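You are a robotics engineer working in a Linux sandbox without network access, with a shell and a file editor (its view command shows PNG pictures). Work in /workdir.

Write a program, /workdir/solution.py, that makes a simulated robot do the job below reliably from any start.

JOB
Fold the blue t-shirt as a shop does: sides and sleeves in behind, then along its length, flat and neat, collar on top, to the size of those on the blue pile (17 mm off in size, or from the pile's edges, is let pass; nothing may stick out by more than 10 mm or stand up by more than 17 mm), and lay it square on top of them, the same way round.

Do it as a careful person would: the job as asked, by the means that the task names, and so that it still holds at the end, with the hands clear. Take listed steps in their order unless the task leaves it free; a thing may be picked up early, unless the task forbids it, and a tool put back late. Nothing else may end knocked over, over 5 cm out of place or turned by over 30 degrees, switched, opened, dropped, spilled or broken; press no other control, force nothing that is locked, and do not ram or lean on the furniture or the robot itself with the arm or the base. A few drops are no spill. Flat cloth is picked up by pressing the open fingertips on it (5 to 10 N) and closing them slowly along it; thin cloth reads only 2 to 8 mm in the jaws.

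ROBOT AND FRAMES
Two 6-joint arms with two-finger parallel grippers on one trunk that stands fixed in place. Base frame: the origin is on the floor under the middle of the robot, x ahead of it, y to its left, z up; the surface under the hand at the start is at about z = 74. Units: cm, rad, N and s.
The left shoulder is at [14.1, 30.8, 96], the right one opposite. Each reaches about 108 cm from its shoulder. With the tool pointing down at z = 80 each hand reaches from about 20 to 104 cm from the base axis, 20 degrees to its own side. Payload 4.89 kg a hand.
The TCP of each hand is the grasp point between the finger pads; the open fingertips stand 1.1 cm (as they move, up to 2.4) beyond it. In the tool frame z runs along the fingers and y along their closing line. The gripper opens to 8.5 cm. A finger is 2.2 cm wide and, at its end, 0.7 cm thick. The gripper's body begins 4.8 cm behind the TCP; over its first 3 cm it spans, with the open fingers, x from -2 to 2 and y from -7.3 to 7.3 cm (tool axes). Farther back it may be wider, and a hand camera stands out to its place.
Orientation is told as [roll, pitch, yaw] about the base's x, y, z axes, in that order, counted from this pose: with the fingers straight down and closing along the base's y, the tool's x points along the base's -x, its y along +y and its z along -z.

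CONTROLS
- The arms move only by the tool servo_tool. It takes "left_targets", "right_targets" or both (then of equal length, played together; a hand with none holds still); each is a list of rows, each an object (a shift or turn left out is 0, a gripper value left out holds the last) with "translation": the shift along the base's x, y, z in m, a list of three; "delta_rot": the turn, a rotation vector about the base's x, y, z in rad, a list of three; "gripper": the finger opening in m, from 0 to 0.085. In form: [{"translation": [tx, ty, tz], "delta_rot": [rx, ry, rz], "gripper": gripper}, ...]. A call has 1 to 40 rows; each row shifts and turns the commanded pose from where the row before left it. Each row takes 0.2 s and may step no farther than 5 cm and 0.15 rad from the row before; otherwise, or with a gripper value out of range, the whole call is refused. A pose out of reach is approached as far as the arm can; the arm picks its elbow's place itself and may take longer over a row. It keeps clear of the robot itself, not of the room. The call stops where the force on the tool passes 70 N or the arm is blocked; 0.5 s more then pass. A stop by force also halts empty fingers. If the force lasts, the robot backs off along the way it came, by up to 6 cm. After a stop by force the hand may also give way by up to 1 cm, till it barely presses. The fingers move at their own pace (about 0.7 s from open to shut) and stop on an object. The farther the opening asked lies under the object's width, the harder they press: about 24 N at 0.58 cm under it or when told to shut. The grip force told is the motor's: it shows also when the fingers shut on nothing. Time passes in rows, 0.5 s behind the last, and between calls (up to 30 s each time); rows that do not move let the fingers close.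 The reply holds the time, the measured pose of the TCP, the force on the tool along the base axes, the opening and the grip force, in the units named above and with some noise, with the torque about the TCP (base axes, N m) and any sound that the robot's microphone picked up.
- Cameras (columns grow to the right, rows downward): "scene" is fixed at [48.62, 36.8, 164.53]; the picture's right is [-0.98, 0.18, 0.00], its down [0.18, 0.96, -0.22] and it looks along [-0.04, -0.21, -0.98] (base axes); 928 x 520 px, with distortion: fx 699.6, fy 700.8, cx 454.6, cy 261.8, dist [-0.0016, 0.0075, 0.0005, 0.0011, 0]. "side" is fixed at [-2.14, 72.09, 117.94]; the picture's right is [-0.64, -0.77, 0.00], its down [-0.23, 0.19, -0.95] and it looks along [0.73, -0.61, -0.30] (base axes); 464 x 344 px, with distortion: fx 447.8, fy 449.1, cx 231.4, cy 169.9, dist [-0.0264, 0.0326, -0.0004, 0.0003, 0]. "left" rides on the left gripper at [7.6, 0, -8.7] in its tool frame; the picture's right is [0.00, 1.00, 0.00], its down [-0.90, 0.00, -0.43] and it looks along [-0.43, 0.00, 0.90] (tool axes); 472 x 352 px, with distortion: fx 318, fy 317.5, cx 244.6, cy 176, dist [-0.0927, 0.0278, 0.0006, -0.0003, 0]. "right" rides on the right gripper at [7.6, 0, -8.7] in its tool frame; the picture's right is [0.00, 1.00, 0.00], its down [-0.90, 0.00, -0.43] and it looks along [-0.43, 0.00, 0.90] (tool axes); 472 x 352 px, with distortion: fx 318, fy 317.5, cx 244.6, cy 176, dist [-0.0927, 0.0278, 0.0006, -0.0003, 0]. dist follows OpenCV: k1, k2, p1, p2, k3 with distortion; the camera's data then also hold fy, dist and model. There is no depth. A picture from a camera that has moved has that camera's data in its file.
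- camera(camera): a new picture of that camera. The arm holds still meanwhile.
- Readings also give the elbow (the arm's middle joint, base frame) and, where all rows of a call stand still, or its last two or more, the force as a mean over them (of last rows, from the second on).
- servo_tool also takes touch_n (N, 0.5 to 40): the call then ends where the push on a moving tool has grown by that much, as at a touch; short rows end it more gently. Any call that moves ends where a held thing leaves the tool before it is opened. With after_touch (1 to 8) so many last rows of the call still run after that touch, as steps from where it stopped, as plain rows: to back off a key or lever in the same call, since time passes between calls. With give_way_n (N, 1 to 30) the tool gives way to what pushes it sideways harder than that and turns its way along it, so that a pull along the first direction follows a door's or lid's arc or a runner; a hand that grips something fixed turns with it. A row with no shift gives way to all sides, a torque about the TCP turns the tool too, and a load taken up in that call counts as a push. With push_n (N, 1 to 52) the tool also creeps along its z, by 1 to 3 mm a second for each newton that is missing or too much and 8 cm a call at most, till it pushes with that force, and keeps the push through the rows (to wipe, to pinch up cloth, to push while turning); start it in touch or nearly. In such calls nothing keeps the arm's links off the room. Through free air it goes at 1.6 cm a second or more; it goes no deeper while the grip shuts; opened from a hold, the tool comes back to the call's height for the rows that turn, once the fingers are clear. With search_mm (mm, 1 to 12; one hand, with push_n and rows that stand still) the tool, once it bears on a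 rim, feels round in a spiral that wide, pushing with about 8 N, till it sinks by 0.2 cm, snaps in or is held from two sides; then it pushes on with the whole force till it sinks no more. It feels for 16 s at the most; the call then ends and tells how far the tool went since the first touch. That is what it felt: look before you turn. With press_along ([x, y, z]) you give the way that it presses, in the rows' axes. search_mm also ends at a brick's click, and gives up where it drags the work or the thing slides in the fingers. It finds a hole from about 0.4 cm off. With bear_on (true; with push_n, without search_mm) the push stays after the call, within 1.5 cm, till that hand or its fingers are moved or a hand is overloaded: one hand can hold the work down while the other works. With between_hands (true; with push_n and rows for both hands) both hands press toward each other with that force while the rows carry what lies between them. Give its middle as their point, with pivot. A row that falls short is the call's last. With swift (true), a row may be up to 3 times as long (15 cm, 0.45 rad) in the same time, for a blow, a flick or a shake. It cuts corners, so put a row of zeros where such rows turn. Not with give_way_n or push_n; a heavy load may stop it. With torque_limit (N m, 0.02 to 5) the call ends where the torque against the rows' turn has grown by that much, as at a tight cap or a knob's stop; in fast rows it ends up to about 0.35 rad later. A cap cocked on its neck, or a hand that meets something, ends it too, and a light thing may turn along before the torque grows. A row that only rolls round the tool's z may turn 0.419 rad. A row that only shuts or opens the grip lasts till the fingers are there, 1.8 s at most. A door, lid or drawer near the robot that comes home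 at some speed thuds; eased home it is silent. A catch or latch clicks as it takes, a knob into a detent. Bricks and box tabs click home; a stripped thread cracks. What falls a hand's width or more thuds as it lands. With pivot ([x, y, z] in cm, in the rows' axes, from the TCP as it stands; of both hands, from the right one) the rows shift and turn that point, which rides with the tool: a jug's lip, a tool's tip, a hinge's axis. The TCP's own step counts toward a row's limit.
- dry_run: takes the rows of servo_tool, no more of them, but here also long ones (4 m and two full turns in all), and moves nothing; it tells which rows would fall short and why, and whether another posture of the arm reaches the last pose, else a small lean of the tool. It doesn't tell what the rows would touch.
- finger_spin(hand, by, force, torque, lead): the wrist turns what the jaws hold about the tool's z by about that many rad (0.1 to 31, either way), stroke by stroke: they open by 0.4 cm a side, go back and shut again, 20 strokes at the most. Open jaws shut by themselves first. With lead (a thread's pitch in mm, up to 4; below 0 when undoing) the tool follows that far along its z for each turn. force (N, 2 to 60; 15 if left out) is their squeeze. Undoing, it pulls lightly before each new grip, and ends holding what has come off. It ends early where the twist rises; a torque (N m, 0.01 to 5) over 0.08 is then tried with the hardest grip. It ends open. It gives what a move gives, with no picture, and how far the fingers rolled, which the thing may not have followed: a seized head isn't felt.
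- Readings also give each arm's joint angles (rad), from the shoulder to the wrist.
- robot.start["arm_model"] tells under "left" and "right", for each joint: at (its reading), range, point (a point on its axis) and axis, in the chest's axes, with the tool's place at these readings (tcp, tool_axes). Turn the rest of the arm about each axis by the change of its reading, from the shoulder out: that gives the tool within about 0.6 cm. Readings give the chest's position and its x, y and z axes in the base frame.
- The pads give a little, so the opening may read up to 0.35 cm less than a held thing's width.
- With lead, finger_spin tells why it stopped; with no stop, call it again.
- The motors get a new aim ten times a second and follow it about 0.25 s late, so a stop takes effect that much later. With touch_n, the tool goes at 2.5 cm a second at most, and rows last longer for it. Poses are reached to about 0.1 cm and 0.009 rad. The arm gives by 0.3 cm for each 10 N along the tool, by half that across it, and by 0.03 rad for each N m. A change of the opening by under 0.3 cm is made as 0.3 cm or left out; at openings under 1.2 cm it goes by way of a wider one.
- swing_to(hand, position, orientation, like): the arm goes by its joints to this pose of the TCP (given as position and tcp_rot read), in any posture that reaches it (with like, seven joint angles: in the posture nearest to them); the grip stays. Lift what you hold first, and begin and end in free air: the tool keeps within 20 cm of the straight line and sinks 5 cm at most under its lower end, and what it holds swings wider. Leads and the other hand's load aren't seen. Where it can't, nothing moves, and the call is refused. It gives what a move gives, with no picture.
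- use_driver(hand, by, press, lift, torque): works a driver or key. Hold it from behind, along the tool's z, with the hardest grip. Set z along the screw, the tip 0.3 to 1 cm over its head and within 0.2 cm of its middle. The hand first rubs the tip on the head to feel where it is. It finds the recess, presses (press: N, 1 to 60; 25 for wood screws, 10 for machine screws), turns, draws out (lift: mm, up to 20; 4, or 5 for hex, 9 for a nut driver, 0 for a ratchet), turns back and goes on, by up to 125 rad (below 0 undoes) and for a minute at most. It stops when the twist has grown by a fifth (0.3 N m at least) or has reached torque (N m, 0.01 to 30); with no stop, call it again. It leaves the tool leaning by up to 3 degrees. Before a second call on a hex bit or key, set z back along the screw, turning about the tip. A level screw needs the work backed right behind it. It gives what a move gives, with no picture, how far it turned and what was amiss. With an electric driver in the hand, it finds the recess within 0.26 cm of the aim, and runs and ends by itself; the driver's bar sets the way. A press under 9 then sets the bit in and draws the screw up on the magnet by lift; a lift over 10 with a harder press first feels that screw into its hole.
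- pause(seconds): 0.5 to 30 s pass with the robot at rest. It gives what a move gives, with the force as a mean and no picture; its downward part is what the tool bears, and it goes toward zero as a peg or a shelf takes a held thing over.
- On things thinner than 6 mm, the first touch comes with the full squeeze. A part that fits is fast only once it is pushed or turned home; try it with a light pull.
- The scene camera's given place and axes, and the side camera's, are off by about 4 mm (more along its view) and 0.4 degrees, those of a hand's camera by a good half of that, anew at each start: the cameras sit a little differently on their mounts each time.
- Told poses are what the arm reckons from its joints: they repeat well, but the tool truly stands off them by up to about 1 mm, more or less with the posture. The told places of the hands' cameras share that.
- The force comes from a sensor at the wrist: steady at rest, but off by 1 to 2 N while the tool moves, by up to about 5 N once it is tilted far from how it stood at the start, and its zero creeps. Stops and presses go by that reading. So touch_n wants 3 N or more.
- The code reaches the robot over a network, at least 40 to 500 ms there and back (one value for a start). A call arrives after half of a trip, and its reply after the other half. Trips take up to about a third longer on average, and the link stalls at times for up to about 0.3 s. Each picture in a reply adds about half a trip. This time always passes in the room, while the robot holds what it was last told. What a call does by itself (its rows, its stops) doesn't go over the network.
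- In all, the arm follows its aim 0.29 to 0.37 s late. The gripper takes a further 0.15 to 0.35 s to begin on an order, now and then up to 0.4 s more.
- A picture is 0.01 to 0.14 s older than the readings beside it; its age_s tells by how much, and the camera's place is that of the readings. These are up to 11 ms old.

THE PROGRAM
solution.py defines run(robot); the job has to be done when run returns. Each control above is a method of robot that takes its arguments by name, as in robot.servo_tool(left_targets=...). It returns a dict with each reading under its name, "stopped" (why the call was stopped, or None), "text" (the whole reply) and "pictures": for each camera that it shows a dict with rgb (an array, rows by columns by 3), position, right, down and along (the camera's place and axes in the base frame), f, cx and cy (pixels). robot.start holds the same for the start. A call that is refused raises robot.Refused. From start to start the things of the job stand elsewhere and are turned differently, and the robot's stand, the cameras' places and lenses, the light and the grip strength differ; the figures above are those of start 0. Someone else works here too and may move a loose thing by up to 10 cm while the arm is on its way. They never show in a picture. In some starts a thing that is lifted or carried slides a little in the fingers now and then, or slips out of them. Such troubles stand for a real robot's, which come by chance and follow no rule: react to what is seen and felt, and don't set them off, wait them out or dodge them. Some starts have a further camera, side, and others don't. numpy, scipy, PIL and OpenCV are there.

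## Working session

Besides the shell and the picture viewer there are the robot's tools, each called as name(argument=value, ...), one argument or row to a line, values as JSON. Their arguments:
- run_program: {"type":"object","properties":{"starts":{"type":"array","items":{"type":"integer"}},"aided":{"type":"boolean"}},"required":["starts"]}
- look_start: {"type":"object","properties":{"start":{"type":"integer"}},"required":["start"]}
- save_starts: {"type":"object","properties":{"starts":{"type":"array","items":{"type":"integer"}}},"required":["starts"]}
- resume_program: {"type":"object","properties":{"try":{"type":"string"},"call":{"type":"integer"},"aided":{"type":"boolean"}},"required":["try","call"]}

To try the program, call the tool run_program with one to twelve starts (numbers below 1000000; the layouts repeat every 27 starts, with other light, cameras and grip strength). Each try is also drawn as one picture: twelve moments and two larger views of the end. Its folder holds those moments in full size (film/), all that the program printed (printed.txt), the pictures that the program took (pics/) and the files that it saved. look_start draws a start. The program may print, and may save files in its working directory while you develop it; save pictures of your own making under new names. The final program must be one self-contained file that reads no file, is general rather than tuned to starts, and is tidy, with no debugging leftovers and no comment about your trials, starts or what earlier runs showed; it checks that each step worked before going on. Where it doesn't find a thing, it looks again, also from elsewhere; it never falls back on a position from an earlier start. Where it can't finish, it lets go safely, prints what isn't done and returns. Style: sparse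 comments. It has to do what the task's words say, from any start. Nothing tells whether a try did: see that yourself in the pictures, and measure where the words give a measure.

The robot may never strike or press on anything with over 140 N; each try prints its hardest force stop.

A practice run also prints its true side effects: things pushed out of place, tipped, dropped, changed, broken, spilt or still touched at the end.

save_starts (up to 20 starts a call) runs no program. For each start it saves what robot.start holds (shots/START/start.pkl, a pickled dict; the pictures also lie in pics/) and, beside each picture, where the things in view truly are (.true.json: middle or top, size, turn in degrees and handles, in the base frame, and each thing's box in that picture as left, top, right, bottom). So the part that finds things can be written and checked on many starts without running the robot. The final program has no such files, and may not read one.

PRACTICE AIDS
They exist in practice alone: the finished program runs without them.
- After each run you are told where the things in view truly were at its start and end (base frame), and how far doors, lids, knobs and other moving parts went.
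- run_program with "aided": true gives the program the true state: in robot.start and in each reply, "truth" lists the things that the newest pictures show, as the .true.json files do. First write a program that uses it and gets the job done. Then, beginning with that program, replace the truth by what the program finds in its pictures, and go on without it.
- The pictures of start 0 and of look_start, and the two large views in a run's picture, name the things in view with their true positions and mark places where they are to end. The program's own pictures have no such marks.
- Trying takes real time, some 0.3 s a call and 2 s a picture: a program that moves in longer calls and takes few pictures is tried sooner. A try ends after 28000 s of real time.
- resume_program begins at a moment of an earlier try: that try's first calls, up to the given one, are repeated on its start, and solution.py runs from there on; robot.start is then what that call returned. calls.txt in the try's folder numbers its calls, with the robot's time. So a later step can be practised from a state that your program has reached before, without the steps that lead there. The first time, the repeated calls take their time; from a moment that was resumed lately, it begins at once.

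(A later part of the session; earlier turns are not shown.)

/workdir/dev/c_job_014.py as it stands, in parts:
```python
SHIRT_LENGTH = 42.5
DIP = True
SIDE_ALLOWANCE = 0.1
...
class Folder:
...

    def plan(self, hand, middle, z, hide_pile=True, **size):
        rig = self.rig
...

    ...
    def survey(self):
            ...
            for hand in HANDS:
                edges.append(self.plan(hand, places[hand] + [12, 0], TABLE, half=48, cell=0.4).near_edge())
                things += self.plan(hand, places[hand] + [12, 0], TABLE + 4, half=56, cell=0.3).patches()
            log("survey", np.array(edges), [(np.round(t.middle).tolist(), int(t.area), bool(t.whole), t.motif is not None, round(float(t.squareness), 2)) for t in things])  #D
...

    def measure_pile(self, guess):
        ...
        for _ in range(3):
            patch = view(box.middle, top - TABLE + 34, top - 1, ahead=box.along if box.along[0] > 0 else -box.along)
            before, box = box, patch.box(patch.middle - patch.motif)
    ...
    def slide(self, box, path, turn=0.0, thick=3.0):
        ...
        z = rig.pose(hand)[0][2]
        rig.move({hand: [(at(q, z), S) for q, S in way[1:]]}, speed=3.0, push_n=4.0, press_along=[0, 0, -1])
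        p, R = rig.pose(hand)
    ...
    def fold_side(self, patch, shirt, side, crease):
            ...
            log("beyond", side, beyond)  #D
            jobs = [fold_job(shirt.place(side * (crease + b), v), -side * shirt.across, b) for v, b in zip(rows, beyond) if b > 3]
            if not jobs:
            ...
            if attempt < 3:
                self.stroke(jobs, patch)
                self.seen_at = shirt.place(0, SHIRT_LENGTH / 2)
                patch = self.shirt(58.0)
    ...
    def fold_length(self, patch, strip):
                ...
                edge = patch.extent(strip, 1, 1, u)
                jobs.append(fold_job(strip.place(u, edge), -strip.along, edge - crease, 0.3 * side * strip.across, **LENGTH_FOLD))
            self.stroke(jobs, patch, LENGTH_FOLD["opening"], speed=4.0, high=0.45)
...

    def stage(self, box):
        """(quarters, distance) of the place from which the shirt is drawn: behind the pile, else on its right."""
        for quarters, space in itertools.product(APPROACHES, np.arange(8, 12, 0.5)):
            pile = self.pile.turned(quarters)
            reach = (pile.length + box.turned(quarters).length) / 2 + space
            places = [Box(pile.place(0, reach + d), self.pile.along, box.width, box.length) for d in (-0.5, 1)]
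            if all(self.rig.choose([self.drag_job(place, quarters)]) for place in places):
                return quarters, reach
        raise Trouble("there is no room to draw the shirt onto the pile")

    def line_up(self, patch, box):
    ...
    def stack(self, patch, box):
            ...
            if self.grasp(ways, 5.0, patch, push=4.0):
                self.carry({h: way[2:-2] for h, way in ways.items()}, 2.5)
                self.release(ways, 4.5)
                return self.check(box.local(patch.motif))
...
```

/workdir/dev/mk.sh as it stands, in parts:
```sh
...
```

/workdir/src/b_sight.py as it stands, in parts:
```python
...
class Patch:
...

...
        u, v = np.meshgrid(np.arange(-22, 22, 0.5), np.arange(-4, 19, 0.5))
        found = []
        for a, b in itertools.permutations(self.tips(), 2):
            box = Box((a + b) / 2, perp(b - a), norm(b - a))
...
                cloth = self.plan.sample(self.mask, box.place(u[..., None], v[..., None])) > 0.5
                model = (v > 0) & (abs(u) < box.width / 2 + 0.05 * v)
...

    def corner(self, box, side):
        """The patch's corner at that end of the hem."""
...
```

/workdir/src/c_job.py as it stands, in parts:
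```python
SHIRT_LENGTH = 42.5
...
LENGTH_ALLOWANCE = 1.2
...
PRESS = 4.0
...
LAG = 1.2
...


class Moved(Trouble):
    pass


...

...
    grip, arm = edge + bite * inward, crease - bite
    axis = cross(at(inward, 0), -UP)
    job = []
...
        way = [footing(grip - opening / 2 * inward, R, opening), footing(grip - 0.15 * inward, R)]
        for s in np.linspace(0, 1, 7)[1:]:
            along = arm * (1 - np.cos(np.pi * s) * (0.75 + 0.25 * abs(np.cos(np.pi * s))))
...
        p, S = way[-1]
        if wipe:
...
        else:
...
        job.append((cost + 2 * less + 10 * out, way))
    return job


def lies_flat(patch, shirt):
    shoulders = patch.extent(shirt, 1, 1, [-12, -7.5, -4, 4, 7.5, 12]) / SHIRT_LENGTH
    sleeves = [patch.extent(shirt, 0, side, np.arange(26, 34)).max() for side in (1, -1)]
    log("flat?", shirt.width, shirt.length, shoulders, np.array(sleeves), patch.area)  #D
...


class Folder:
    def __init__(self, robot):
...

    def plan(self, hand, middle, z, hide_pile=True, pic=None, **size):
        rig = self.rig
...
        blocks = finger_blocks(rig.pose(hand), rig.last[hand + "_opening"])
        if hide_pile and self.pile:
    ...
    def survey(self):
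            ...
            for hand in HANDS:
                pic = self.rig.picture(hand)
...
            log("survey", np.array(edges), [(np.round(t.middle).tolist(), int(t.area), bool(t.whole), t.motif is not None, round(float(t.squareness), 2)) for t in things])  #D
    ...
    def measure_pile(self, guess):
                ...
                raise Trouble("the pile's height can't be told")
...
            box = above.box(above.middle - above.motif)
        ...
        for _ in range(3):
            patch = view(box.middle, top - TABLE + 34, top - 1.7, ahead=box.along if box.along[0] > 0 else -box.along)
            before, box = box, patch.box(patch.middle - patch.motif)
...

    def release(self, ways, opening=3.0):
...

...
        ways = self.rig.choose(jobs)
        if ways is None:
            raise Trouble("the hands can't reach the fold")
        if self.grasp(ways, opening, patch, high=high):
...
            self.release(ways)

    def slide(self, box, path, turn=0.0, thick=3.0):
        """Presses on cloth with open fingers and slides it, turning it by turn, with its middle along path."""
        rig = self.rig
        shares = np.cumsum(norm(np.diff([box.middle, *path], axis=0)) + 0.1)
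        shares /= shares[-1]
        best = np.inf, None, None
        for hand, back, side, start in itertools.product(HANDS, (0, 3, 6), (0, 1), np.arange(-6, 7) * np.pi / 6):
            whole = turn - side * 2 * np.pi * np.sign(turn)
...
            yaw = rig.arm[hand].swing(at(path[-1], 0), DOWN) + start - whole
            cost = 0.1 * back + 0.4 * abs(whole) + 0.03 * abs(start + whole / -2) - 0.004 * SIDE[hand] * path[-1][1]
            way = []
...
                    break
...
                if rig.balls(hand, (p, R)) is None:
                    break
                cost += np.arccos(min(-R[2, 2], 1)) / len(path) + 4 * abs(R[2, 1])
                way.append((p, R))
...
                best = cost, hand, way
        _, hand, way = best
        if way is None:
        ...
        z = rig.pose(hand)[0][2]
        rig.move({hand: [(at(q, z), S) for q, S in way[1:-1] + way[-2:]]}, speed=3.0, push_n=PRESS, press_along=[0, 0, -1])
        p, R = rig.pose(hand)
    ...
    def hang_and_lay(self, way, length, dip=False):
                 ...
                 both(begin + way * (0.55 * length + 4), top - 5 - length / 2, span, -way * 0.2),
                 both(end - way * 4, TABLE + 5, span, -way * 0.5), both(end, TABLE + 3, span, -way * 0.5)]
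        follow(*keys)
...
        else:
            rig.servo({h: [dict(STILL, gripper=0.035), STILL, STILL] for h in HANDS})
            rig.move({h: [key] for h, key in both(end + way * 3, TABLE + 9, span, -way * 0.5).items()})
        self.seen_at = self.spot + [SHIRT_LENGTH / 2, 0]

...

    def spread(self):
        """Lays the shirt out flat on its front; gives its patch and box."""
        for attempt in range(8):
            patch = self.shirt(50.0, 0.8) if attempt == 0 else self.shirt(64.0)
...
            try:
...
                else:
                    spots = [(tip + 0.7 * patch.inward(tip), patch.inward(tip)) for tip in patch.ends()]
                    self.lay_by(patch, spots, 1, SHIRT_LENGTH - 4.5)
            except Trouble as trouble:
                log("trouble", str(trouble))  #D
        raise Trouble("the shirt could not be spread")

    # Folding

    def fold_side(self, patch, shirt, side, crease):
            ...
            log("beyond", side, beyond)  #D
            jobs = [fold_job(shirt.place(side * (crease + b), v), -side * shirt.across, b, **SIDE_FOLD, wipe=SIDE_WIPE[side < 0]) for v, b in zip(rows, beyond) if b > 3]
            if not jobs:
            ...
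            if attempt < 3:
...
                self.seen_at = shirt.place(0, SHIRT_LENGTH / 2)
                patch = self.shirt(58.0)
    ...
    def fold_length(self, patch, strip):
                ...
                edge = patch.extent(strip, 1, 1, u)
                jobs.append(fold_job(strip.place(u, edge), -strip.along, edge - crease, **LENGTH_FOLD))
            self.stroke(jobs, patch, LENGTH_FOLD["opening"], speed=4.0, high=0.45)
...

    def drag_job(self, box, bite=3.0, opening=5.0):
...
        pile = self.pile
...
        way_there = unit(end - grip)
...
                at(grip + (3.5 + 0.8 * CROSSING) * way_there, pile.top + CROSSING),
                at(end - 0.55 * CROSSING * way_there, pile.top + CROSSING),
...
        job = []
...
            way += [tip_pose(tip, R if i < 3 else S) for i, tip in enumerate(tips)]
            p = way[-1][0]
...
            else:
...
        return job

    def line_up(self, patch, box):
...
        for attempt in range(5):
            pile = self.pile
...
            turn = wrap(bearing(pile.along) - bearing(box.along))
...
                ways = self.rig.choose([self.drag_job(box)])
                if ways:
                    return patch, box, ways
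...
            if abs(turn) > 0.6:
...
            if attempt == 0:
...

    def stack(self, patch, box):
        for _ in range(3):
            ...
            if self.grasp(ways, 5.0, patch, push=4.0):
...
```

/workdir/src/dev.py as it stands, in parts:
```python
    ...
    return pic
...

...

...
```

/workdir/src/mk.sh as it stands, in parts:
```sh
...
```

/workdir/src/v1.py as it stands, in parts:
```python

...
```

```bash
cd /workdir; cp src/c_job.py dev/c_job_014.py; python3 - <<'E'
import re
s=open('src/c_job.py').read()
def rep(a,b,n=1):
    global s
    assert s.count(a)>=1,a
    s=s.replace(a,b) if n==0 else s.replace(a,b,n)
def between(a,b,new):
    global s
    i=s.index(a); j=s.index(b,i)
    s=s[:i]+new+s[j:]
between('DIP = True','\n\nclass Moved','''HEM_BITE = 3.1
HEM_WIPE = 0
SIDE_ALLOWANCE = -0.3
LENGTH_ALLOWANCE = 1.2
SIDE_FOLD = dict(bite=2.5, opening=3.5, tilt=0.5, land=1.3)
SIDE_WIPE = (1.0, 1.5)
LENGTH_FOLD = dict(bite=2.7, opening=4.0, tilt=0.5, land=2.2, wipe=2.0)
UNWIND = (0.3, 0.3)
PRESS = 4.0
CROSSING = 6.0
LAG = 1.2
END_WIPE = 0
''')
between('def fold_job','class Folder','''def fold_job(edge, inward, crease, bite, opening, tilt, land, wipe):
    """Ways that pinch the cloth's edge, lay it over about a crease that far inside it and stroke it down."""
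    grip, arm = edge + bite * inward, crease - bite
    axis = cross(at(inward, 0), -UP)
    job = []
    for (cost, upright), less, out in itertools.product(stances(inward), (0, 0.3, 0.6), (0, 0.12, 0.24)):
        R = spin(axis, out) @ upright
        floor = TABLE + 1.1 * abs(R[2, 0])
        way = [footing(grip - opening / 2 * inward, R, opening), footing(grip - 0.15 * inward, R)]
        for s in np.linspace(0, 1, 7)[1:]:
            along = arm * (1 - np.cos(np.pi * s) * (0.75 + 0.25 * abs(np.cos(np.pi * s))))
            z = floor + 0.8 * arm * np.sin(np.pi * s) + land * s
            way.append(tip_pose(at(grip + along * inward, z), spin(axis, (tilt - less - out) * s) @ R))
        p, S = way[-1]
        if wipe:
            S = spin(axis, min(tilt - less, 0)) @ upright
            way += [tip_pose(at(grip + (2 * arm + d) * inward, floor + z), S) for d, z in ((0, wipe), (bite + 1.5, wipe), (bite + 2.5, 6))]
        else:
            way += [(p + at(0.3 * inward, 0.7), S), (p + at(0.4 * inward, 0.8), S), (p + at(1.0 * inward, 1.0) - 4.5 * S[:, 2], S)]
        job.append((cost + 2 * less + 10 * out, way))
    return job


def lies_flat(patch, shirt):
    shoulders = patch.extent(shirt, 1, 1, [-12, -7.5, -4, 4, 7.5, 12]) / SHIRT_LENGTH
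    sleeves = [patch.extent(shirt, 0, side, np.arange(26, 34)).max() for side in (1, -1)]
    log("flat?", shirt.width, shirt.length, shoulders, np.array(sleeves), patch.area)  #D
    return (patch.motif is None and shirt.width > 0.7 * SHIRT_LENGTH and min(sleeves) > 0.4 * SHIRT_LENGTH
            and (shoulders > [0.85, 0.89, 0.94, 0.94, 0.89, 0.85]).all())


''')
rep('''        rig = self.rig
        pic = rig.picture(hand)
        blocks''','''        rig = self.rig
        pic = pic or rig.picture(hand)
        blocks''')
rep('def plan(self, hand, middle, z, hide_pile=True, **size)','def plan(self, hand, middle, z, hide_pile=True, pic=None, **size)')
rep('''                edges.append(self.plan(hand, places[hand] + [12, 0], TABLE, half=48, cell=0.4).near_edge())
                things += self.plan(hand, places[hand] + [12, 0], TABLE + 4, half=56, cell=0.3).patches()''','''                pic = self.rig.picture(hand)
                edges.append(self.plan(hand, places[hand] + [12, 0], TABLE, pic=pic, half=48, cell=0.4).near_edge())
                things += self.plan(hand, places[hand] + [12, 0], TABLE + 4, pic=pic, half=56, cell=0.3).patches()''')
rep('top = crossing(above, aside[0])[2]','top = crossing(above, aside[0])[2] + 0.7')
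rep('view(box.middle, top - TABLE + 34, top - 1,','view(box.middle, top - TABLE + 34, top - 1.7,')
between('    def release(','    def slide(','''    def release(self, ways, opening=3.0):
        """Opens the fingers on the way to the last pose but two of each way and goes on through the rest."""
        self.rig.move({h: [self.rig.pose(h)] * 3 + way[-3:] for h, way in ways.items()}, speed=1.5, grip=opening)

    def stroke(self, jobs, patch, opening, speed=3.0, high=0.25):
        ways = self.rig.choose(jobs)
        if ways is None:
            raise Trouble("the hands can't reach the fold")
        if self.grasp(ways, opening, patch, high=high):
            self.carry({h: way[2:-3] for h, way in ways.items()}, speed)
            self.release(ways)

''')
between('    def slide(','        _, hand, way = best','''    def slide(self, box, path, turn=0.0, thick=3.0):
        """Presses on cloth with open fingers and slides it, turning it by turn, with its middle along path."""
        rig = self.rig
        shares = np.cumsum(norm(np.diff([box.middle, *path], axis=0)) + 0.1)
        shares /= shares[-1]
        best = np.inf, None, None
        for hand, back, side, start in itertools.product(HANDS, (0, 3, 6), (0, 1), np.arange(-6, 7) * np.pi / 6):
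            whole = turn - side * 2 * np.pi * np.sign(turn)
            over, undo = np.multiply(UNWIND, np.clip(whole / 0.6, -1, 1))
            yaw = rig.arm[hand].swing(at(path[-1], 0), DOWN) + start - whole
            cost = 0.1 * back + 0.4 * abs(whole) + 0.03 * abs(start + whole / -2) - 0.004 * SIDE[hand] * path[-1][1]
            way = []
            for xy, turned in zip([box.middle, *path, path[-1]], [0, *(whole + over) * shares, whole + over - undo]):
                p = at(xy - back * heading(bearing(box.along) + turned), TABLE + 2.2)
                if cost >= best[0] or abs(yaw + turned - rig.arm[hand].swing(p, DOWN)) > 2.8:
                    break
                p, R = rig.reaching(hand, p, spin(UP, yaw + turned) @ DOWN)
                if rig.balls(hand, (p, R)) is None:
                    break
                cost += np.arccos(min(-R[2, 2], 1)) / len(path) + 4 * abs(R[2, 1])
                way.append((p, R))
            if len(way) == len(path) + 2 and cost < best[0]:
                best = cost, hand, way
''')
rep('push_n=4.0','push_n=PRESS')
rep('''        rig.move({hand: [(at(q, z), S) for q, S in way[1:]]}''','''        rig.move({hand: [(at(q, z), S) for q, S in way[1:-1] + way[-2:]]}''')
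rep('''both(end, TABLE + 3, span, -way * 0.5)]
        follow(*keys)
        rig.servo({h: [dict(STILL, gripper=0.035), STILL, STILL] for h in HANDS})
        rig.move({h: [key] for h, key in both(end + way * 3, TABLE + 9, span, -way * 0.5).items()})
''','''both(end, TABLE + 3, span, -way * 0.5)]
        follow(*keys)
        if HEM_WIPE and dip:
            keys = [both(end - way * 1.2, TABLE + 3.2, span), both(end + way * 3, TABLE + 3.2, span), both(end + way * 4, TABLE + 9, span)]
            self.release({h: [key[h] for key in keys] for h in HANDS})
        else:
            rig.servo({h: [dict(STILL, gripper=0.035), STILL, STILL] for h in HANDS})
            rig.move({h: [key] for h, key in both(end + way * 3, TABLE + 9, span, -way * 0.5).items()})
''')
between('    def spread(self)','    # Folding','''    def spread(self):
        """Lays the shirt out flat on its front; gives its patch and box."""
        for attempt in range(8):
            patch = self.shirt(50.0, 0.8) if attempt == 0 else self.shirt(64.0)
            ends = patch.hems()
            log("spread", attempt, patch.area, np.array([e[0] for e in ends[:3]]), patch.motif)  #D
            try:
                if ends and patch.area > 0.35 * SHIRT_LENGTH ** 2:
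                    fit, hem = ends[0 if ends[0][0] > 0.86 else attempt % min(len(ends), 2)]
                    if fit > 0.86 and lies_flat(patch, patch.spread(hem)):
                        return patch, patch.spread(hem)
                    spots = [(patch.corner(hem, side) - 1.9 * side * hem.across + (HEM_BITE - 2) * hem.along, hem.along) for side in (1, -1)]
                    self.lay_by(patch, spots, None, SHIRT_LENGTH - 3.5, True)
                else:
                    spots = [(tip + 0.7 * patch.inward(tip), patch.inward(tip)) for tip in patch.ends()]
                    self.lay_by(patch, spots, 1, SHIRT_LENGTH - 4.5)
            except Trouble as trouble:
                log("trouble", str(trouble))  #D
        raise Trouble("the shirt could not be spread")

''')
rep('''-side * shirt.across, b) for v, b''','''-side * shirt.across, b, **SIDE_FOLD, wipe=SIDE_WIPE[side < 0]) for v, b''')
rep('self.stroke(jobs, patch)\n','self.stroke(jobs, patch, SIDE_FOLD["opening"])\n')
rep('edge - crease, 0.3 * side * strip.across, **LENGTH_FOLD','edge - crease, **LENGTH_FOLD')
between('    def drag_job','    def stack(','''    def drag_job(self, box, bite=3.0, opening=5.0):
        """Ways that pinch the middle of the side that faces the pile and draw the shirt onto the pile."""
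        pile = self.pile
        grip = box.place(box.width / 2 - bite, 0)
        end = pile.place(box.width / 2 - bite + LAG, 0)
        way_there = unit(end - grip)
        tips = [at(grip + 0.5 * way_there, TABLE + 4), at(grip + 3.5 * way_there, pile.top + 2.3),
                at(grip + (3.5 + 0.8 * CROSSING) * way_there, pile.top + CROSSING),
                at(end - 0.55 * CROSSING * way_there, pile.top + CROSSING),
                at(end - 0.15 * CROSSING * way_there, pile.top + 0.9 + 0.35 * CROSSING), at(end, pile.top + 1.6)]
        job = []
        for tilt, side, lean in itertools.product((0.35, 0.25, 0.45), (0, 1), np.arange(-3, 4) * 0.16):
            R, S, T = (pointing(at(lean * b.along - np.tan(t) * b.across, -1), bearing(b.along) + side * np.pi)
                       for b, t in ((box, tilt), (pile, tilt), (pile, 0)))
            way = [footing(grip + (opening / 2 * np.cos(tilt) - 0.5) * box.across, R, opening), footing(grip + 0.3 * box.across, R)]
            way += [tip_pose(tip, R if i < 3 else S) for i, tip in enumerate(tips)]
            p = way[-1][0]
            if END_WIPE:
                way += [tip_pose(at(end + d * pile.across, pile.top + z), T) for d, z in ((0, END_WIPE), (4, END_WIPE), (5, 7))]
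            else:
                way += [(p + at(-0.45 * pile.across, 0.25), S), (p + at(-0.4 * pile.across, 0.4), S), (p + at(1.5 * pile.across, 6), S)]
            job.append((abs(tilt - 0.35) + abs(lean) + 0.05 * side, way))
        return job

    def line_up(self, patch, box):
        """Turns the folded shirt the pile's way round and slides it to the pile's side, from where it is drawn."""
        for attempt in range(5):
            pile = self.pile
            stage = pile.place(-(pile.width + box.width) / 2 - 8, 0)
            u, v = pile.local(box.middle) - pile.local(stage)
            turn = wrap(bearing(pile.along) - bearing(box.along))
            log("off stage", u, v, turn)  #D
            if attempt and abs(v) < 1.2 and abs(turn) < 0.05 and abs(u) < 3:
                ways = self.rig.choose([self.drag_job(box)])
                if ways:
                    return patch, box, ways
            way_there = stage - box.middle
            if abs(turn) > 0.6:
                way_there = unit(way_there) * np.clip(norm(way_there) - 5, 0, 16)
            self.slide(box, list(np.linspace(box.middle, box.middle + way_there, 6)[1:]), turn)
            if attempt == 0:
                self.measure_pile(pile.middle)
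            patch = self.shirt(42.0, 1.4)
            box = self.package(patch)
        raise Trouble("the folded shirt could not be lined up with the pile")

''')
rep('''                self.carry({h: way[2:-2] for h, way in ways.items()}, 2.5)
                self.release(ways, 4.5)''','''                self.carry({h: way[2:-3] for h, way in ways.items()}, 2.5)
                self.release(ways, 3.5)''')
rep('pile.top - TABLE + 36, pile.top + 1.4','pile.top - TABLE + 36, pile.top + 1.4')
open('src/c_job.py','w').write(s)

s=open('src/b_sight.py').read()
between('    def hem(self)','    def corner(','''    def hems(self):
        """(fit, box) of the patch's ends as wide as a hem, the squarest first; the box's middle is the hem's middle."""
        u, v = np.meshgrid(np.arange(-22, 22, 0.5), np.arange(-4, 19, 0.5))
        found = []
        for a, b in itertools.permutations(self.tips(), 2):
            box = Box((a + b) / 2, perp(b - a), norm(b - a))
            if 22 < box.width < 34 and box.local(self.middle)[1] > 7 and box.local(self.outline)[:, 1].min() > -6:
                cloth = self.plan.sample(self.mask, box.place(u[..., None], v[..., None])) > 0.5
                model = (v > 0) & (abs(u) < box.width / 2 + 0.05 * v)
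                found.append(((cloth & model).sum() / (cloth | model).sum(), box))
        found.sort(key=lambda option: -option[0])
        return [(fit, box) for i, (fit, box) in enumerate(found) if all(box.along @ b.along < 0.8 for _, b in found[:i])]

''')
open('src/b_sight.py','w').write(s)

s=open('src/dev.py').read()
s+='''
def relief_views(f, middle, z, ahead=AHEAD, height=31):
    rig = f.rig
    views = {hand: f.viewpoint(hand, middle, z - TABLE + height, ahead) for hand in HANDS}
    hand = min(HANDS, key=lambda h: views[h][0] - 0.1 * SIDE[h] * (middle[1] + 12))
    other = HANDS[hand == "left"]
    p, R = views[hand][1]
    rig.travel({hand: (p, R), other: rig.home(other, middle[1])}, grip=OPEN)
    for a, b in ((0, 0), (-3, 5), (2, 6), (2, -6), (-3, -5)):
        q = p + at(a * ahead + b * perp(ahead), 0)
        if rig.balls(hand, (q, R)) is not None:
            rig.move({hand: [(q, R)] * 2}); rig.picture(hand)

def with_relief(name, where):
    old = getattr(Folder, name)
    def new(f, *a, **k):
        r = old(f, *a, **k)
        eval("(lambda: relief_views(f, *w))".replace("lambda", "lambda"), dict(relief_views=relief_views, f=f, w=where(f, r)))()
        log("relief", name)
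        return r
    setattr(Folder, name, new)
def all_reliefs():
    with_relief("fold_sides", lambda f, r: (r[1].place(0, 9), 76))
    with_relief("fold_length", lambda f, r: (r[1].middle, 76.5))
    with_relief("line_up", lambda f, r: (r[1].middle, 76.5, r[1].along))
    with_relief("check", lambda f, r: (f.pile.middle, 82.5, f.pile.along))
'''
s=s.replace('''eval("(lambda: relief_views(f, *w))".replace("lambda", "lambda"), dict(relief_views=relief_views, f=f, w=where(f, r)))()''','''f.rig.tag = name; relief_views(f, *where(f, r)); f.rig.tag = None''')
s=s.replace('camera=camera, by=[f.name for f in traceback.extract_stack()][-7:-1]','camera=camera, tag=getattr(self, "tag", None), by=[f.name for f in traceback.extract_stack()][-7:-1]')
open('src/dev.py','w').write(s)

open('src/v1.py','w').write('''
_run = run
all_reliefs()
# hem bite, hem wipe, side bite, side wipe, L1 wipe, unwind, press, crossing, end wipe
VARIANTS = {
    4:  (3.1, 0, 2.5, (1.0, 1.5), 2.0, (.3, .3), 4, 5, 0),
    0:  (2.0, 1, 1.8, (1.0, 1.5), 0,   (.3, .3), 4, 5, 2.0),
    3:  (2.0, 0, 1.8, (0, 0),     2.0, (.2, .2), 4, 3.5, 0),
    6:  (3.1, 1, 2.5, (0.7, 1.1), 1.5, (.5, .5), 4, 3.5, 2.0),
    9:  (2.0, 1, 2.5, (1.0, 1.5), 0,   (.5, .35), 4, 5, 1.5),
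    13: (2.0, 0, 1.8, (0.7, 1.1), 2.0, (.3, .3), 8, 6.5, 0),
    2:  (3.1, 1, 1.8, (1.0, 1.5), 1.5, (.3, .3), 4, 5, 0),
    15: (2.0, 1, 2.5, (1.3, 1.9), 2.0, (.5, .5), 8, 6.5, 2.0),
    11: (2.0, 1, 1.8, (1.3, 1.9), 1.5, (.2, .2), 8, 5, 2.0),
    8:  (3.1, 0, 1.8, (0.7, 1.1), 0,   (.7, .7), 4, 3.5, 1.5),
    25: (2.0, 0, 2.5, (0.7, 1.1), 2.0, (.4, .3), 4, 5, 0),
    23: (2.0, 1, 1.8, (1.0, 1.5), 2.0, (.4, .4), 3, 4, 2.0)}
def run(robot):
    n = layout_of(robot)
    G = globals()
    var = VARIANTS.get(n, VARIANTS[4])
    G["HEM_BITE"], G["HEM_WIPE"], SIDE_FOLD["bite"], G["SIDE_WIPE"], LENGTH_FOLD["wipe"], G["UNWIND"], G["PRESS"], G["CROSSING"], G["END_WIPE"] = var
    SIDE_FOLD["opening"] = SIDE_FOLD["bite"] + 1
    log("layout", n, var)
    _run(robot)
    print(n, var, round(time.time() - _T0))
''')
E
src/mk.sh v1.py; (python3 src/mock.py 0 2 3 4 6 8 > tmp/m1.txt 2>&1 &  python3 src/mock.py 9 11 13 15 23 25 > tmp/m2.txt 2>&1; wait); cat tmp/m1.txt tmp/m2.txt
```

```text
built
0 (2.0, 1, 1.8, (1.0, 1.5), 0, (0.3, 0.3), 4, 5, 2.0) 5
0 t=234 calls 133 cpu 5 clear 2.0 slides 4
Not done: the folded shirt could not be lined up with the pile
2 (3.1, 1, 1.8, (1.0, 1.5), 1.5, (0.3, 0.3), 4, 5, 0) 11
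2 t=209 calls 110 cpu 6 clear 3.5 slides 5 ('grasp', 61, 12, -100.0, [('l', [94.0, 7.0, 90.0], [0.1, -0.29, -0.95], 'reach')])
Not done: the folded shirt could not be lined up with the pile
3 (2.0, 0, 1.8, (0, 0), 2.0, (0.2, 0.2), 4, 3.5, 0) 16
3 t=199 calls 112 cpu 5 clear 1.8 slides 5
Not done: the folded shirt could not be lined up with the pile
4 (3.1, 0, 2.5, (1.0, 1.5), 2.0, (0.3, 0.3), 4, 5, 0) 20
4 t=201 calls 110 cpu 4 clear 2.6 slides 5
6 (3.1, 1, 2.5, (0.7, 1.1), 1.5, (0.5, 0.5), 4, 3.5, 2.0) 25
6 t=224 calls 135 cpu 5 clear 1.1 slides 3
Not done: the folded shirt could not be lined up with the pile
8 (3.1, 0, 1.8, (0.7, 1.1), 0, (0.7, 0.7), 4, 3.5, 1.5) 29
8 t=208 calls 110 cpu 4 clear 2.0 slides 5
Not done: the folded shirt could not be lined up with the pile
9 (2.0, 1, 2.5, (1.0, 1.5), 0, (0.5, 0.35), 4, 5, 1.5) 6
9 t=212 calls 111 cpu 5 clear 2.0 slides 5
Not done: the folded shirt could not be lined up with the pile
11 (2.0, 1, 1.8, (1.3, 1.9), 1.5, (0.2, 0.2), 8, 5, 2.0) 11
11 t=206 calls 109 cpu 5 clear 2.4 slides 5
Not done: the folded shirt could not be lined up with the pile
13 (2.0, 0, 1.8, (0.7, 1.1), 2.0, (0.3, 0.3), 8, 6.5, 0) 16
13 t=208 calls 114 cpu 5 clear 2.6 slides 5
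Not done: the folded shirt could not be lined up with the pile
15 (2.0, 1, 2.5, (1.3, 1.9), 2.0, (0.5, 0.5), 8, 6.5, 2.0) 20
15 t=219 calls 113 cpu 4 clear 3.0 slides 5
Not done: the folded shirt could not be lined up with the pile
23 (2.0, 1, 1.8, (1.0, 1.5), 2.0, (0.4, 0.4), 3, 4, 2.0) 24
23 t=203 calls 109 cpu 4 clear 2.6 slides 5
Not done: the folded shirt could not be lined up with the pile
25 (2.0, 0, 2.5, (0.7, 1.1), 2.0, (0.4, 0.3), 4, 5, 0) 28
25 t=205 calls 112 cpu 4 clear 2.2 slides 5
```

```bash
cd /workdir; for n in 4 0; do grep -v "^\[....\] #" tmp/mock/$n/log.txt | tail -22; done
```

```text
[  18] beyond -1 [0.42, 0.48]
[  18] relief fold_sides
[  18] strip [63.68, 0.2] 0.57 18.4 43.0
[  19] changed 0.0 2165
[  19] package [50.68, 0.07] -180.0 18.6 22.8 [-0.04, -3.2] 1.0
[  19] relief fold_length
[  19] off stage -21.51 -15.85 3.11
[  19] slide left 1.19 [50.68, 0.07] [60.63, 12.61] 3.11
[  19] pile [68.24, 47.5] -2.06 18.42 22.22 80.91 [-0.01, -3.34]
[  19] package [60.8, 12.61] -1.53 18.61 22.91 [0.0, -3.13] 1.0
[  19] off stage -8.61 -6.18 -0.01
[  19] slide left -0.08 [60.8, 12.61] [67.28, 21.0] -0.01
[  19] package [67.3, 20.99] -1.92 18.62 22.84 [0.01, -3.16] 1.0
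[  19] off stage -0.0 0.02 -0.0
[  19] slide left -0.08 [67.3, 20.99] [67.28, 20.99] -0.0
[  20] package [67.28, 21.0] -2.03 18.62 22.88 [0.01, -3.16] 1.0
[  20] off stage 0.01 -0.01 -0.0
[  20] slide left -0.08 [67.28, 21.0] [67.28, 20.99] -0.0
[  20] package [67.29, 20.99] -1.98 18.62 22.85 [0.01, -3.16] 1.0
[  20] off stage -0.0 0.01 -0.0
[  20] slide left -0.08 [67.29, 20.99] [67.28, 20.99] -0.0
[  20] package [67.27, 21.0] -2.09 18.62 22.89 [0.01, -3.14] 1.0
[   3] changed 0.01 2160
[   3] package [42.6, 0.08] 180.0 18.6 22.8 [-0.03, -3.19] 1.0
[   4] relief fold_length
[   4] off stage -50.21 -15.61 -3.06
[   4] slide left 1.16 [42.6, 0.08] [46.02, 15.71] -3.06
[   4] pile [51.53, 77.9] 5.04 18.49 22.26 80.9 [0.01, -3.33]
[   4] package [46.17, 15.71] 5.49 18.71 22.91 [-0.0, -3.11] 1.0
[   4] off stage -34.88 -10.81 -0.01
[   4] slide left -0.2 [46.17, 15.71] [53.87, 51.4] -0.01
[   4] package [53.88, 51.41] 5.19 18.71 22.89 [0.0, -3.15] 0.99
[   4] off stage 0.01 0.01 -0.0
[   4] slide left -0.2 [53.88, 51.41] [53.87, 51.4] -0.0
[   4] package [53.85, 51.4] 5.09 18.7 22.89 [-0.0, -3.13] 0.99
[   4] off stage 0.0 -0.02 -0.0
[   4] slide left -0.21 [53.85, 51.4] [53.87, 51.4] -0.0
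[   5] package [53.89, 51.4] 4.96 18.69 22.91 [0.0, -3.16] 0.99
[   5] off stage -0.02 0.02 0.0
[   5] relief line_up
[   5] changed 0.01 1915
[   5] package [51.55, 77.9] 5.06 18.29 22.4 [-0.02, -3.1] 1.0
[   5] on pile [0.01, 0.02] 0.02 [-0.02, 0.08]
[   5] relief check
```

```bash
cd /workdir; python3 - <<'E'
s=open('src/c_job.py').read()
s=s.replace('''    def line_up(self, patch, box):''','''    def stage(self, box):
        """The nearest place at the pile's side from which a hand can draw the shirt onto it."""
        pile = self.pile
        for space in np.arange(7, 14, 0.5):
            places = [Box(pile.place(d - space - (pile.width + box.width) / 2, 0), pile.along, box.width, box.length) for d in (0.7, -1)]
            if all(self.rig.choose([self.drag_job(place)]) for place in places):
                return (places[0].middle + places[1].middle) / 2
        raise Trouble("there is no room to draw the shirt onto the pile")

    def line_up(self, patch, box):''')
s=s.replace("stage = pile.place(-(pile.width + box.width) / 2 - 8, 0)","stage = self.stage(box)")
s=s.replace('log("off stage", u, v, turn)','log("off stage", u, v, turn, pile.local(stage))')
open('src/c_job.py','w').write(s)
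s=open('src/mock.py').read()
s=s.replace("fill(disc(s.pile.place(0,-3.2)),80.2,","fill(disc(s.pile.place(0,-3.2)),79.5,")
open('src/mock.py','w').write(s)
E
src/mk.sh v1.py; (python3 src/mock.py 0 2 3 4 6 8 > tmp/m1.txt 2>&1 &  python3 src/mock.py 9 11 13 15 23 25 > tmp/m2.txt 2>&1; wait); cat tmp/m1.txt tmp/m2.txt | grep -v "^[0-9]* ("; for n in 0 2 3 4 6 8 9 11 13 15 23 25; do grep "off stage" tmp/mock/$n/log.txt | tail -1; done
```

```text
built
0 t=214 calls 121 cpu 4 clear 1.9 slides 2
2 t=215 calls 122 cpu 4 clear 3.4 slides 2
3 t=208 calls 124 cpu 4 clear 1.8 slides 2
4 t=208 calls 122 cpu 5 clear 2.6 slides 2
6 t=216 calls 129 cpu 5 clear 1.1 slides 2
8 t=216 calls 122 cpu 5 clear 2.0 slides 2
9 t=219 calls 123 cpu 4 clear 1.9 slides 2
11 t=214 calls 121 cpu 4 clear 2.4 slides 2
13 t=217 calls 128 cpu 5 clear 4.2 slides 2
15 t=218 calls 125 cpu 5 clear 3.7 slides 2
23 t=210 calls 119 cpu 4 clear 2.6 slides 2
25 t=213 calls 124 cpu 5 clear 2.1 slides 2
[   4] off stage -0.0 0.01 -0.0 [-27.94, 0.0]
[   8] off stage 0.01 0.01 0.0 [-27.97, -0.0]
[  12] off stage -0.01 -0.03 -0.0 [-27.96, -0.0]
[  17] off stage 0.0 0.01 -0.0 [-27.87, 0.0]
[  21] off stage 0.01 0.03 -0.0 [-27.98, -0.0]
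[  26] off stage 0.0 0.1 0.0 [-27.35, -0.0]
[   4] off stage 0.01 0.02 0.0 [-27.92, 0.0]
[   7] off stage 0.01 -0.02 0.0 [-27.45, 0.0]
[  12] off stage -0.0 -0.0 0.0 [-27.96, -0.0]
[  17] off stage -0.0 -0.0 -0.0 [-27.96, -0.0]
[  21] off stage -0.01 0.01 0.0 [-27.97, -0.0]
[  26] off stage -0.01 0.0 -0.0 [-27.95, -0.0]
```

run_program(
  starts=[4,0,3,6,9,13,2,15,11,8,25,23],
  aided=true,
)

```text
start 4: the program ran to its end; ended at 263 s after 122 calls; force stops 0; side effects: none; picture: runs/015_start4/film.png
truly, at the start (base frame, cm): blue t-shirt middle [63.6, 10.2, 76.6], its own corners (two of the hem, then the upper outer ends) [[65.3, 9.6, 74.1], [61.8, 15.3, 74.1], [59.6, 18.8, 74.5], [70.3, 3.0, 74.1]], the middle of its top edge [63.3, 21.7, 74.1], 24% lying open; folded blue t-shirt middle [68.2, 47.5, 79.2], turned -92.0 degrees; folded blue t-shirt middle [68.5, 46.8, 77.1], turned -91.0 degrees; folded blue t-shirt middle [69.1, 47.2, 75.0], turned -93.0 degrees
truly, at the end (base frame, cm): blue t-shirt middle [67.0, 47.0, 81.5], its own corners (two of the hem, then the upper outer ends) [[76.0, 49.8, 81.2], [74.6, 40.2, 81.1], [70.4, 52.5, 82.6], [65.6, 53.0, 81.0]], the middle of its top edge [78.4, 48.5, 80.4], 28% lying open; folded blue t-shirt middle [68.2, 47.8, 79.2], turned -92.0 degrees; folded blue t-shirt middle [68.5, 46.8, 77.1], turned -91.0 degrees
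4 (3.1, 0, 2.5, (1.0, 1.5), 2.0, (0.3, 0.3), 4, 5, 0) 2473

start 0: the program ran to its end; ended at 227 s after 127 calls; force stops 0; side effects: none; picture: runs/015_start0/film.png
truly, at the start (base frame, cm): blue t-shirt middle [62.8, 36.5, 76.6], its own corners (two of the hem, then the upper outer ends) [[64.7, 36.4, 74.1], [59.7, 40.8, 74.1], [56.5, 43.6, 74.5], [71.4, 31.5, 74.1]], the middle of its top edge [59.2, 47.4, 74.1], 24% lying open; folded blue t-shirt middle [51.5, 77.9, 79.2], turned -85.0 degrees; folded blue t-shirt middle [52.2, 77.7, 77.1], turned -84.0 degrees; folded blue t-shirt middle [52.7, 78.1, 75.0], turned -86.0 degrees
truly, at the end (base frame, cm): blue t-shirt middle [50.5, 76.9, 81.3], its own corners (two of the hem, then the upper outer ends) [[59.6, 81.3, 80.9], [59.8, 73.4, 81.3], [53.2, 71.1, 81.1], [48.6, 79.4, 80.7]], the middle of its top edge [61.4, 78.5, 80.6], 29% lying open
0 (2.0, 1, 1.8, (1.0, 1.5), 0, (0.3, 0.3), 4, 5, 2.0) 2438

start 3: the program ran to its end; ended at 224 s after 126 calls; force stops 0; side effects: none; picture: runs/015_start3/film.png
truly, at the start (base frame, cm): blue t-shirt middle [54.9, 31.4, 76.6], its own corners (two of the hem, then the upper outer ends) [[56.8, 31.0, 74.1], [52.6, 36.2, 74.1], [49.9, 39.5, 74.5], [62.5, 25.1, 74.1]], the middle of its top edge [53.3, 42.8, 74.1], 24% lying open; folded blue t-shirt middle [57.2, 65.9, 79.2], turned -116.0 degrees; folded blue t-shirt middle [57.0, 65.5, 77.1], turned -114.0 degrees; folded blue t-shirt middle [57.7, 65.9, 75.0], turned -117.0 degrees
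truly, at the end (base frame, cm): blue t-shirt middle [56.1, 65.6, 81.6], its own corners (two of the hem, then the upper outer ends) [[65.2, 64.9, 81.3], [62.2, 58.2, 81.6], [54.2, 64.2, 80.7], [59.4, 70.0, 81.1]], the middle of its top edge [67.2, 62.8, 80.9], 28% lying open; folded blue t-shirt middle [57.7, 67.0, 79.2], turned -116.0 degrees
3 (2.0, 0, 1.8, (0, 0), 2.0, (0.2, 0.2), 4, 3.5, 0) 2331

start 6: the program ran to its end; ended at 224 s after 123 calls; force stops 0; side effects: none; picture: runs/015_start6/film.png
truly, at the start (base frame, cm): blue t-shirt middle [62.9, -6.8, 76.6], its own corners (two of the hem, then the upper outer ends) [[64.5, -7.8, 74.1], [62.3, -1.5, 74.1], [60.8, 2.5, 74.5], [68.0, -15.3, 74.1]], the middle of its top edge [65.1, 4.5, 74.1], 24% lying open; folded blue t-shirt middle [59.5, 34.8, 79.2], turned -108.0 degrees; folded blue t-shirt middle [59.5, 33.8, 77.1], turned -107.0 degrees; folded blue t-shirt middle [60.2, 34.4, 75.0], turned -110.0 degrees
truly, at the end (base frame, cm): blue t-shirt middle [58.4, 34.5, 81.4], its own corners (two of the hem, then the upper outer ends) [[67.6, 35.4, 81.0], [64.8, 22.3, 78.8], [55.0, 29.6, 81.1], [61.1, 37.5, 81.0]], the middle of its top edge [69.4, 32.7, 80.4], 29% lying open; folded blue t-shirt middle [60.1, 36.3, 79.2], turned -111.0 degrees; folded blue t-shirt middle [59.6, 34.2, 77.1], turned -108.0 degrees; folded blue t-shirt middle [60.2, 34.6, 75.0], turned -110.0 degrees
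6 (3.1, 1, 2.5, (0.7, 1.1), 1.5, (0.5, 0.5), 4, 3.5, 2.0) 2408

start 9: the program ran to its end; ended at 242 s after 121 calls; force stops 0; side effects: none; picture: runs/015_start9/film.png
truly, at the start (base frame, cm): blue t-shirt middle [41.5, 42.3, 76.6], its own corners (two of the hem, then the upper outer ends) [[43.2, 41.6, 74.1], [40.0, 47.4, 74.1], [37.9, 51.1, 74.5], [47.9, 34.7, 74.1]], the middle of its top edge [41.8, 53.8, 74.1], 24% lying open; folded blue t-shirt middle [48.0, 84.3, 79.2], turned -94.0 degrees; folded blue t-shirt middle [48.3, 83.4, 77.1], turned -93.0 degrees; folded blue t-shirt middle [48.8, 83.7, 75.0], turned -96.0 degrees
truly, at the end (base frame, cm): blue t-shirt middle [46.5, 84.6, 81.4], its own corners (two of the hem, then the upper outer ends) [[55.4, 91.4, 81.5], [54.2, 79.0, 81.2], [47.9, 78.1, 81.2], [49.4, 91.5, 81.2]], the middle of its top edge [58.3, 85.9, 80.4], 32% lying open
9 (2.0, 1, 2.5, (1.0, 1.5), 0, (0.5, 0.35), 4, 5, 1.5) 2501

start 13: the program ran to its end; ended at 273 s after 135 calls; force stops 0; side effects: none; picture: runs/015_start13/film.png
truly, at the start (base frame, cm): blue t-shirt middle [77.5, -1.6, 76.6], its own corners (two of the hem, then the upper outer ends) [[79.2, -2.6, 74.1], [76.8, 3.7, 74.1], [75.3, 7.7, 74.5], [82.7, -10.0, 74.1]], the middle of its top edge [79.6, 9.7, 74.1], 24% lying open; folded blue t-shirt middle [71.7, 32.9, 79.2], turned -111.0 degrees; folded blue t-shirt middle [71.6, 32.1, 77.1], turned -110.0 degrees; folded blue t-shirt middle [72.3, 32.7, 75.0], turned -112.0 degrees
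truly, at the end (base frame, cm): blue t-shirt middle [70.1, 32.8, 81.5], its own corners (two of the hem, then the upper outer ends) [[80.9, 32.5, 80.7], [78.3, 25.9, 80.7], [75.4, 35.0, 83.1], [65.5, 36.4, 80.9]], the middle of its top edge [81.1, 30.1, 82.0], 26% lying open
13 (2.0, 0, 1.8, (0.7, 1.1), 2.0, (0.3, 0.3), 8, 6.5, 0) 2440

start 2: the program ran to its end; ended at 244 s after 133 calls; force stops 0; side effects: none; picture: runs/015_start2/film.png
truly, at the start (base frame, cm): blue t-shirt middle [81.1, -6.3, 76.6], its own corners (two of the hem, then the upper outer ends) [[82.7, -7.3, 74.1], [80.5, -1.0, 74.1], [79.0, 3.0, 74.5], [86.2, -14.7, 74.1]], the middle of its top edge [83.2, 5.0, 74.1], 24% lying open; folded blue t-shirt middle [90.9, 39.9, 79.2], turned -84.0 degrees; folded blue t-shirt middle [91.5, 39.8, 77.1], turned -82.0 degrees; folded blue t-shirt middle [92.0, 40.3, 75.0], turned -85.0 degrees
truly, at the end (base frame, cm): blue t-shirt middle [90.2, 39.2, 81.4], its own corners (two of the hem, then the upper outer ends) [[98.5, 42.4, 81.9], [101.0, 36.2, 81.2], [88.8, 36.0, 81.3], [88.7, 47.4, 81.6]], the middle of its top edge [101.0, 38.7, 81.0], 27% lying open
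2 (3.1, 1, 1.8, (1.0, 1.5), 1.5, (0.3, 0.3), 4, 5, 0) 2450

start 15: the program ran to its end; ended at 154 s after 65 calls; force stops 0; side effects: none; picture: runs/015_start15/film.png
truly, at the start (base frame, cm): blue t-shirt middle [49.5, -19.5, 76.6], its own corners (two of the hem, then the upper outer ends) [[51.4, -19.5, 74.1], [46.1, -15.4, 74.1], [42.7, -12.8, 74.5], [58.3, -23.9, 74.1]], the middle of its top edge [45.2, -8.8, 74.1], 24% lying open; folded blue t-shirt middle [42.2, 21.7, 79.2], turned -96.0 degrees; folded blue t-shirt middle [42.4, 20.6, 77.1], turned -95.0 degrees; folded blue t-shirt middle [43.0, 21.0, 75.0], turned -97.0 degrees
truly, at the end (base frame, cm): blue t-shirt middle [58.1, -26.9, 75.7], its own corners (two of the hem, then the upper outer ends) [[61.5, -38.6, 75.6], [55.0, -39.4, 75.3], [57.7, -27.0, 77.3], [62.4, -23.3, 78.8]], the middle of its top edge [49.8, -26.3, 75.8], 28% lying open; folded blue t-shirt middle [42.2, 21.7, 79.2], turned -96.0 degrees; folded blue t-shirt middle [42.4, 20.6, 77.1], turned -95.0 degrees
Not done: the shirt slipped from the fingers or the arm was stopped
15 (2.0, 1, 2.5, (1.3, 1.9), 2.0, (0.5, 0.5), 8, 6.5, 2.0) 1699

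start 11: the program ran to its end; ended at 215 s after 87 calls; force stops 0; side effects: none; picture: runs/015_start11/film.png
truly, at the start (base frame, cm): blue t-shirt middle [53.5, 35.7, 76.6], its own corners (two of the hem, then the upper outer ends) [[54.9, 34.4, 74.1], [54.1, 41.1, 74.1], [53.5, 45.2, 74.5], [56.6, 26.3, 74.1]], the middle of its top edge [58.1, 46.3, 74.1], 24% lying open; folded blue t-shirt middle [52.2, 73.4, 79.2], turned -105.0 degrees; folded blue t-shirt middle [52.2, 72.2, 77.1], turned -104.0 degrees; folded blue t-shirt middle [52.9, 72.8, 75.0], turned -106.0 degrees
truly, at the end (base frame, cm): blue t-shirt middle [39.9, 1.3, 76.3], its own corners (two of the hem, then the upper outer ends) [[35.3, -3.0, 75.1], [33.9, 1.5, 74.8], [40.1, 1.8, 76.3], [41.1, 1.7, 74.5]], the middle of its top edge [39.8, 10.0, 75.8], 15% lying open; folded blue t-shirt middle [52.2, 73.4, 79.2], turned -105.0 degrees; folded blue t-shirt middle [52.2, 72.2, 77.1], turned -104.0 degrees
Not done: the shirt could not be folded along its length
11 (2.0, 1, 1.8, (1.3, 1.9), 1.5, (0.2, 0.2), 8, 5, 2.0) 2250

start 8: the program ran to its end; ended at 223 s after 122 calls; force stops 0; side effects: none; picture: runs/015_start8/film.png
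truly, at the start (base frame, cm): blue t-shirt middle [59.6, 47.4, 76.6], its own corners (two of the hem, then the upper outer ends) [[61.5, 47.0, 74.1], [57.3, 52.2, 74.1], [54.7, 55.5, 74.5], [67.1, 41.0, 74.1]], the middle of its top edge [58.1, 58.8, 74.1], 24% lying open; folded blue t-shirt middle [49.3, 78.3, 79.2], turned -90.0 degrees; folded blue t-shirt middle [49.9, 77.7, 77.1], turned -89.0 degrees; folded blue t-shirt middle [50.3, 78.1, 75.0], turned -92.0 degrees
truly, at the end (base frame, cm): blue t-shirt middle [48.5, 77.3, 81.5], its own corners (two of the hem, then the upper outer ends) [[57.2, 84.7, 81.2], [58.5, 72.5, 81.4], [43.7, 69.6, 82.4], [44.1, 85.7, 81.3]], the middle of its top edge [60.4, 77.7, 81.0], 29% lying open
8 (3.1, 0, 1.8, (0.7, 1.1), 0, (0.7, 0.7), 4, 3.5, 1.5) 2311

start 25: the program ran to its end; ended at 243 s after 124 calls; force stops 0; side effects: none; picture: runs/015_start25/film.png
truly, at the start (base frame, cm): blue t-shirt middle [54.5, 33.0, 76.6], its own corners (two of the hem, then the upper outer ends) [[56.2, 32.3, 74.1], [53.0, 38.1, 74.1], [51.0, 41.8, 74.5], [60.8, 25.4, 74.1]], the middle of its top edge [54.9, 44.5, 74.1], 24% lying open; folded blue t-shirt middle [49.4, 72.5, 79.2], turned -116.0 degrees; folded blue t-shirt middle [49.2, 72.1, 77.1], turned -115.0 degrees; folded blue t-shirt middle [50.0, 72.4, 75.0], turned -118.0 degrees
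truly, at the end (base frame, cm): blue t-shirt middle [47.9, 72.2, 81.4], its own corners (two of the hem, then the upper outer ends) [[56.9, 71.1, 81.4], [54.0, 64.9, 81.1], [44.8, 66.1, 81.3], [48.6, 74.7, 80.7]], the middle of its top edge [58.7, 66.9, 80.4], 28% lying open; folded blue t-shirt middle [50.2, 74.1, 79.2], turned -118.0 degrees; folded blue t-shirt middle [49.4, 72.4, 77.1], turned -115.0 degrees; folded blue t-shirt middle [50.0, 72.6, 75.0], turned -118.0 degrees
25 (2.0, 0, 2.5, (0.7, 1.1), 2.0, (0.4, 0.3), 4, 5, 0) 2367

start 23: the program ran to its end; ended at 261 s after 121 calls; force stops 0; side effects: none; picture: runs/015_start23/film.png
truly, at the start (base frame, cm): blue t-shirt middle [66.1, 26.0, 76.6], its own corners (two of the hem, then the upper outer ends) [[67.7, 24.8, 74.1], [66.0, 31.3, 74.1], [64.9, 35.4, 74.5], [70.4, 17.0, 74.1]], the middle of its top edge [69.3, 37.0, 74.1], 24% lying open; folded blue t-shirt middle [63.5, 55.6, 79.2], turned -61.0 degrees; folded blue t-shirt middle [64.1, 54.7, 77.1], turned -60.0 degrees; folded blue t-shirt middle [64.3, 55.5, 75.0], turned -62.0 degrees
truly, at the end (base frame, cm): blue t-shirt middle [62.4, 54.6, 81.4], its own corners (two of the hem, then the upper outer ends) [[70.0, 63.0, 81.3], [74.5, 54.5, 81.5], [62.5, 56.3, 80.7], [57.6, 53.9, 80.7]], the middle of its top edge [71.0, 61.4, 81.5], 29% lying open; folded blue t-shirt middle [62.9, 56.8, 79.2], turned -61.0 degrees; folded blue t-shirt middle [64.0, 54.8, 77.1], turned -60.0 degrees; folded blue t-shirt middle [64.3, 55.5, 75.0], turned -62.0 degrees
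23 (2.0, 1, 1.8, (1.0, 1.5), 2.0, (0.4, 0.4), 3, 4, 2.0) 2300
```

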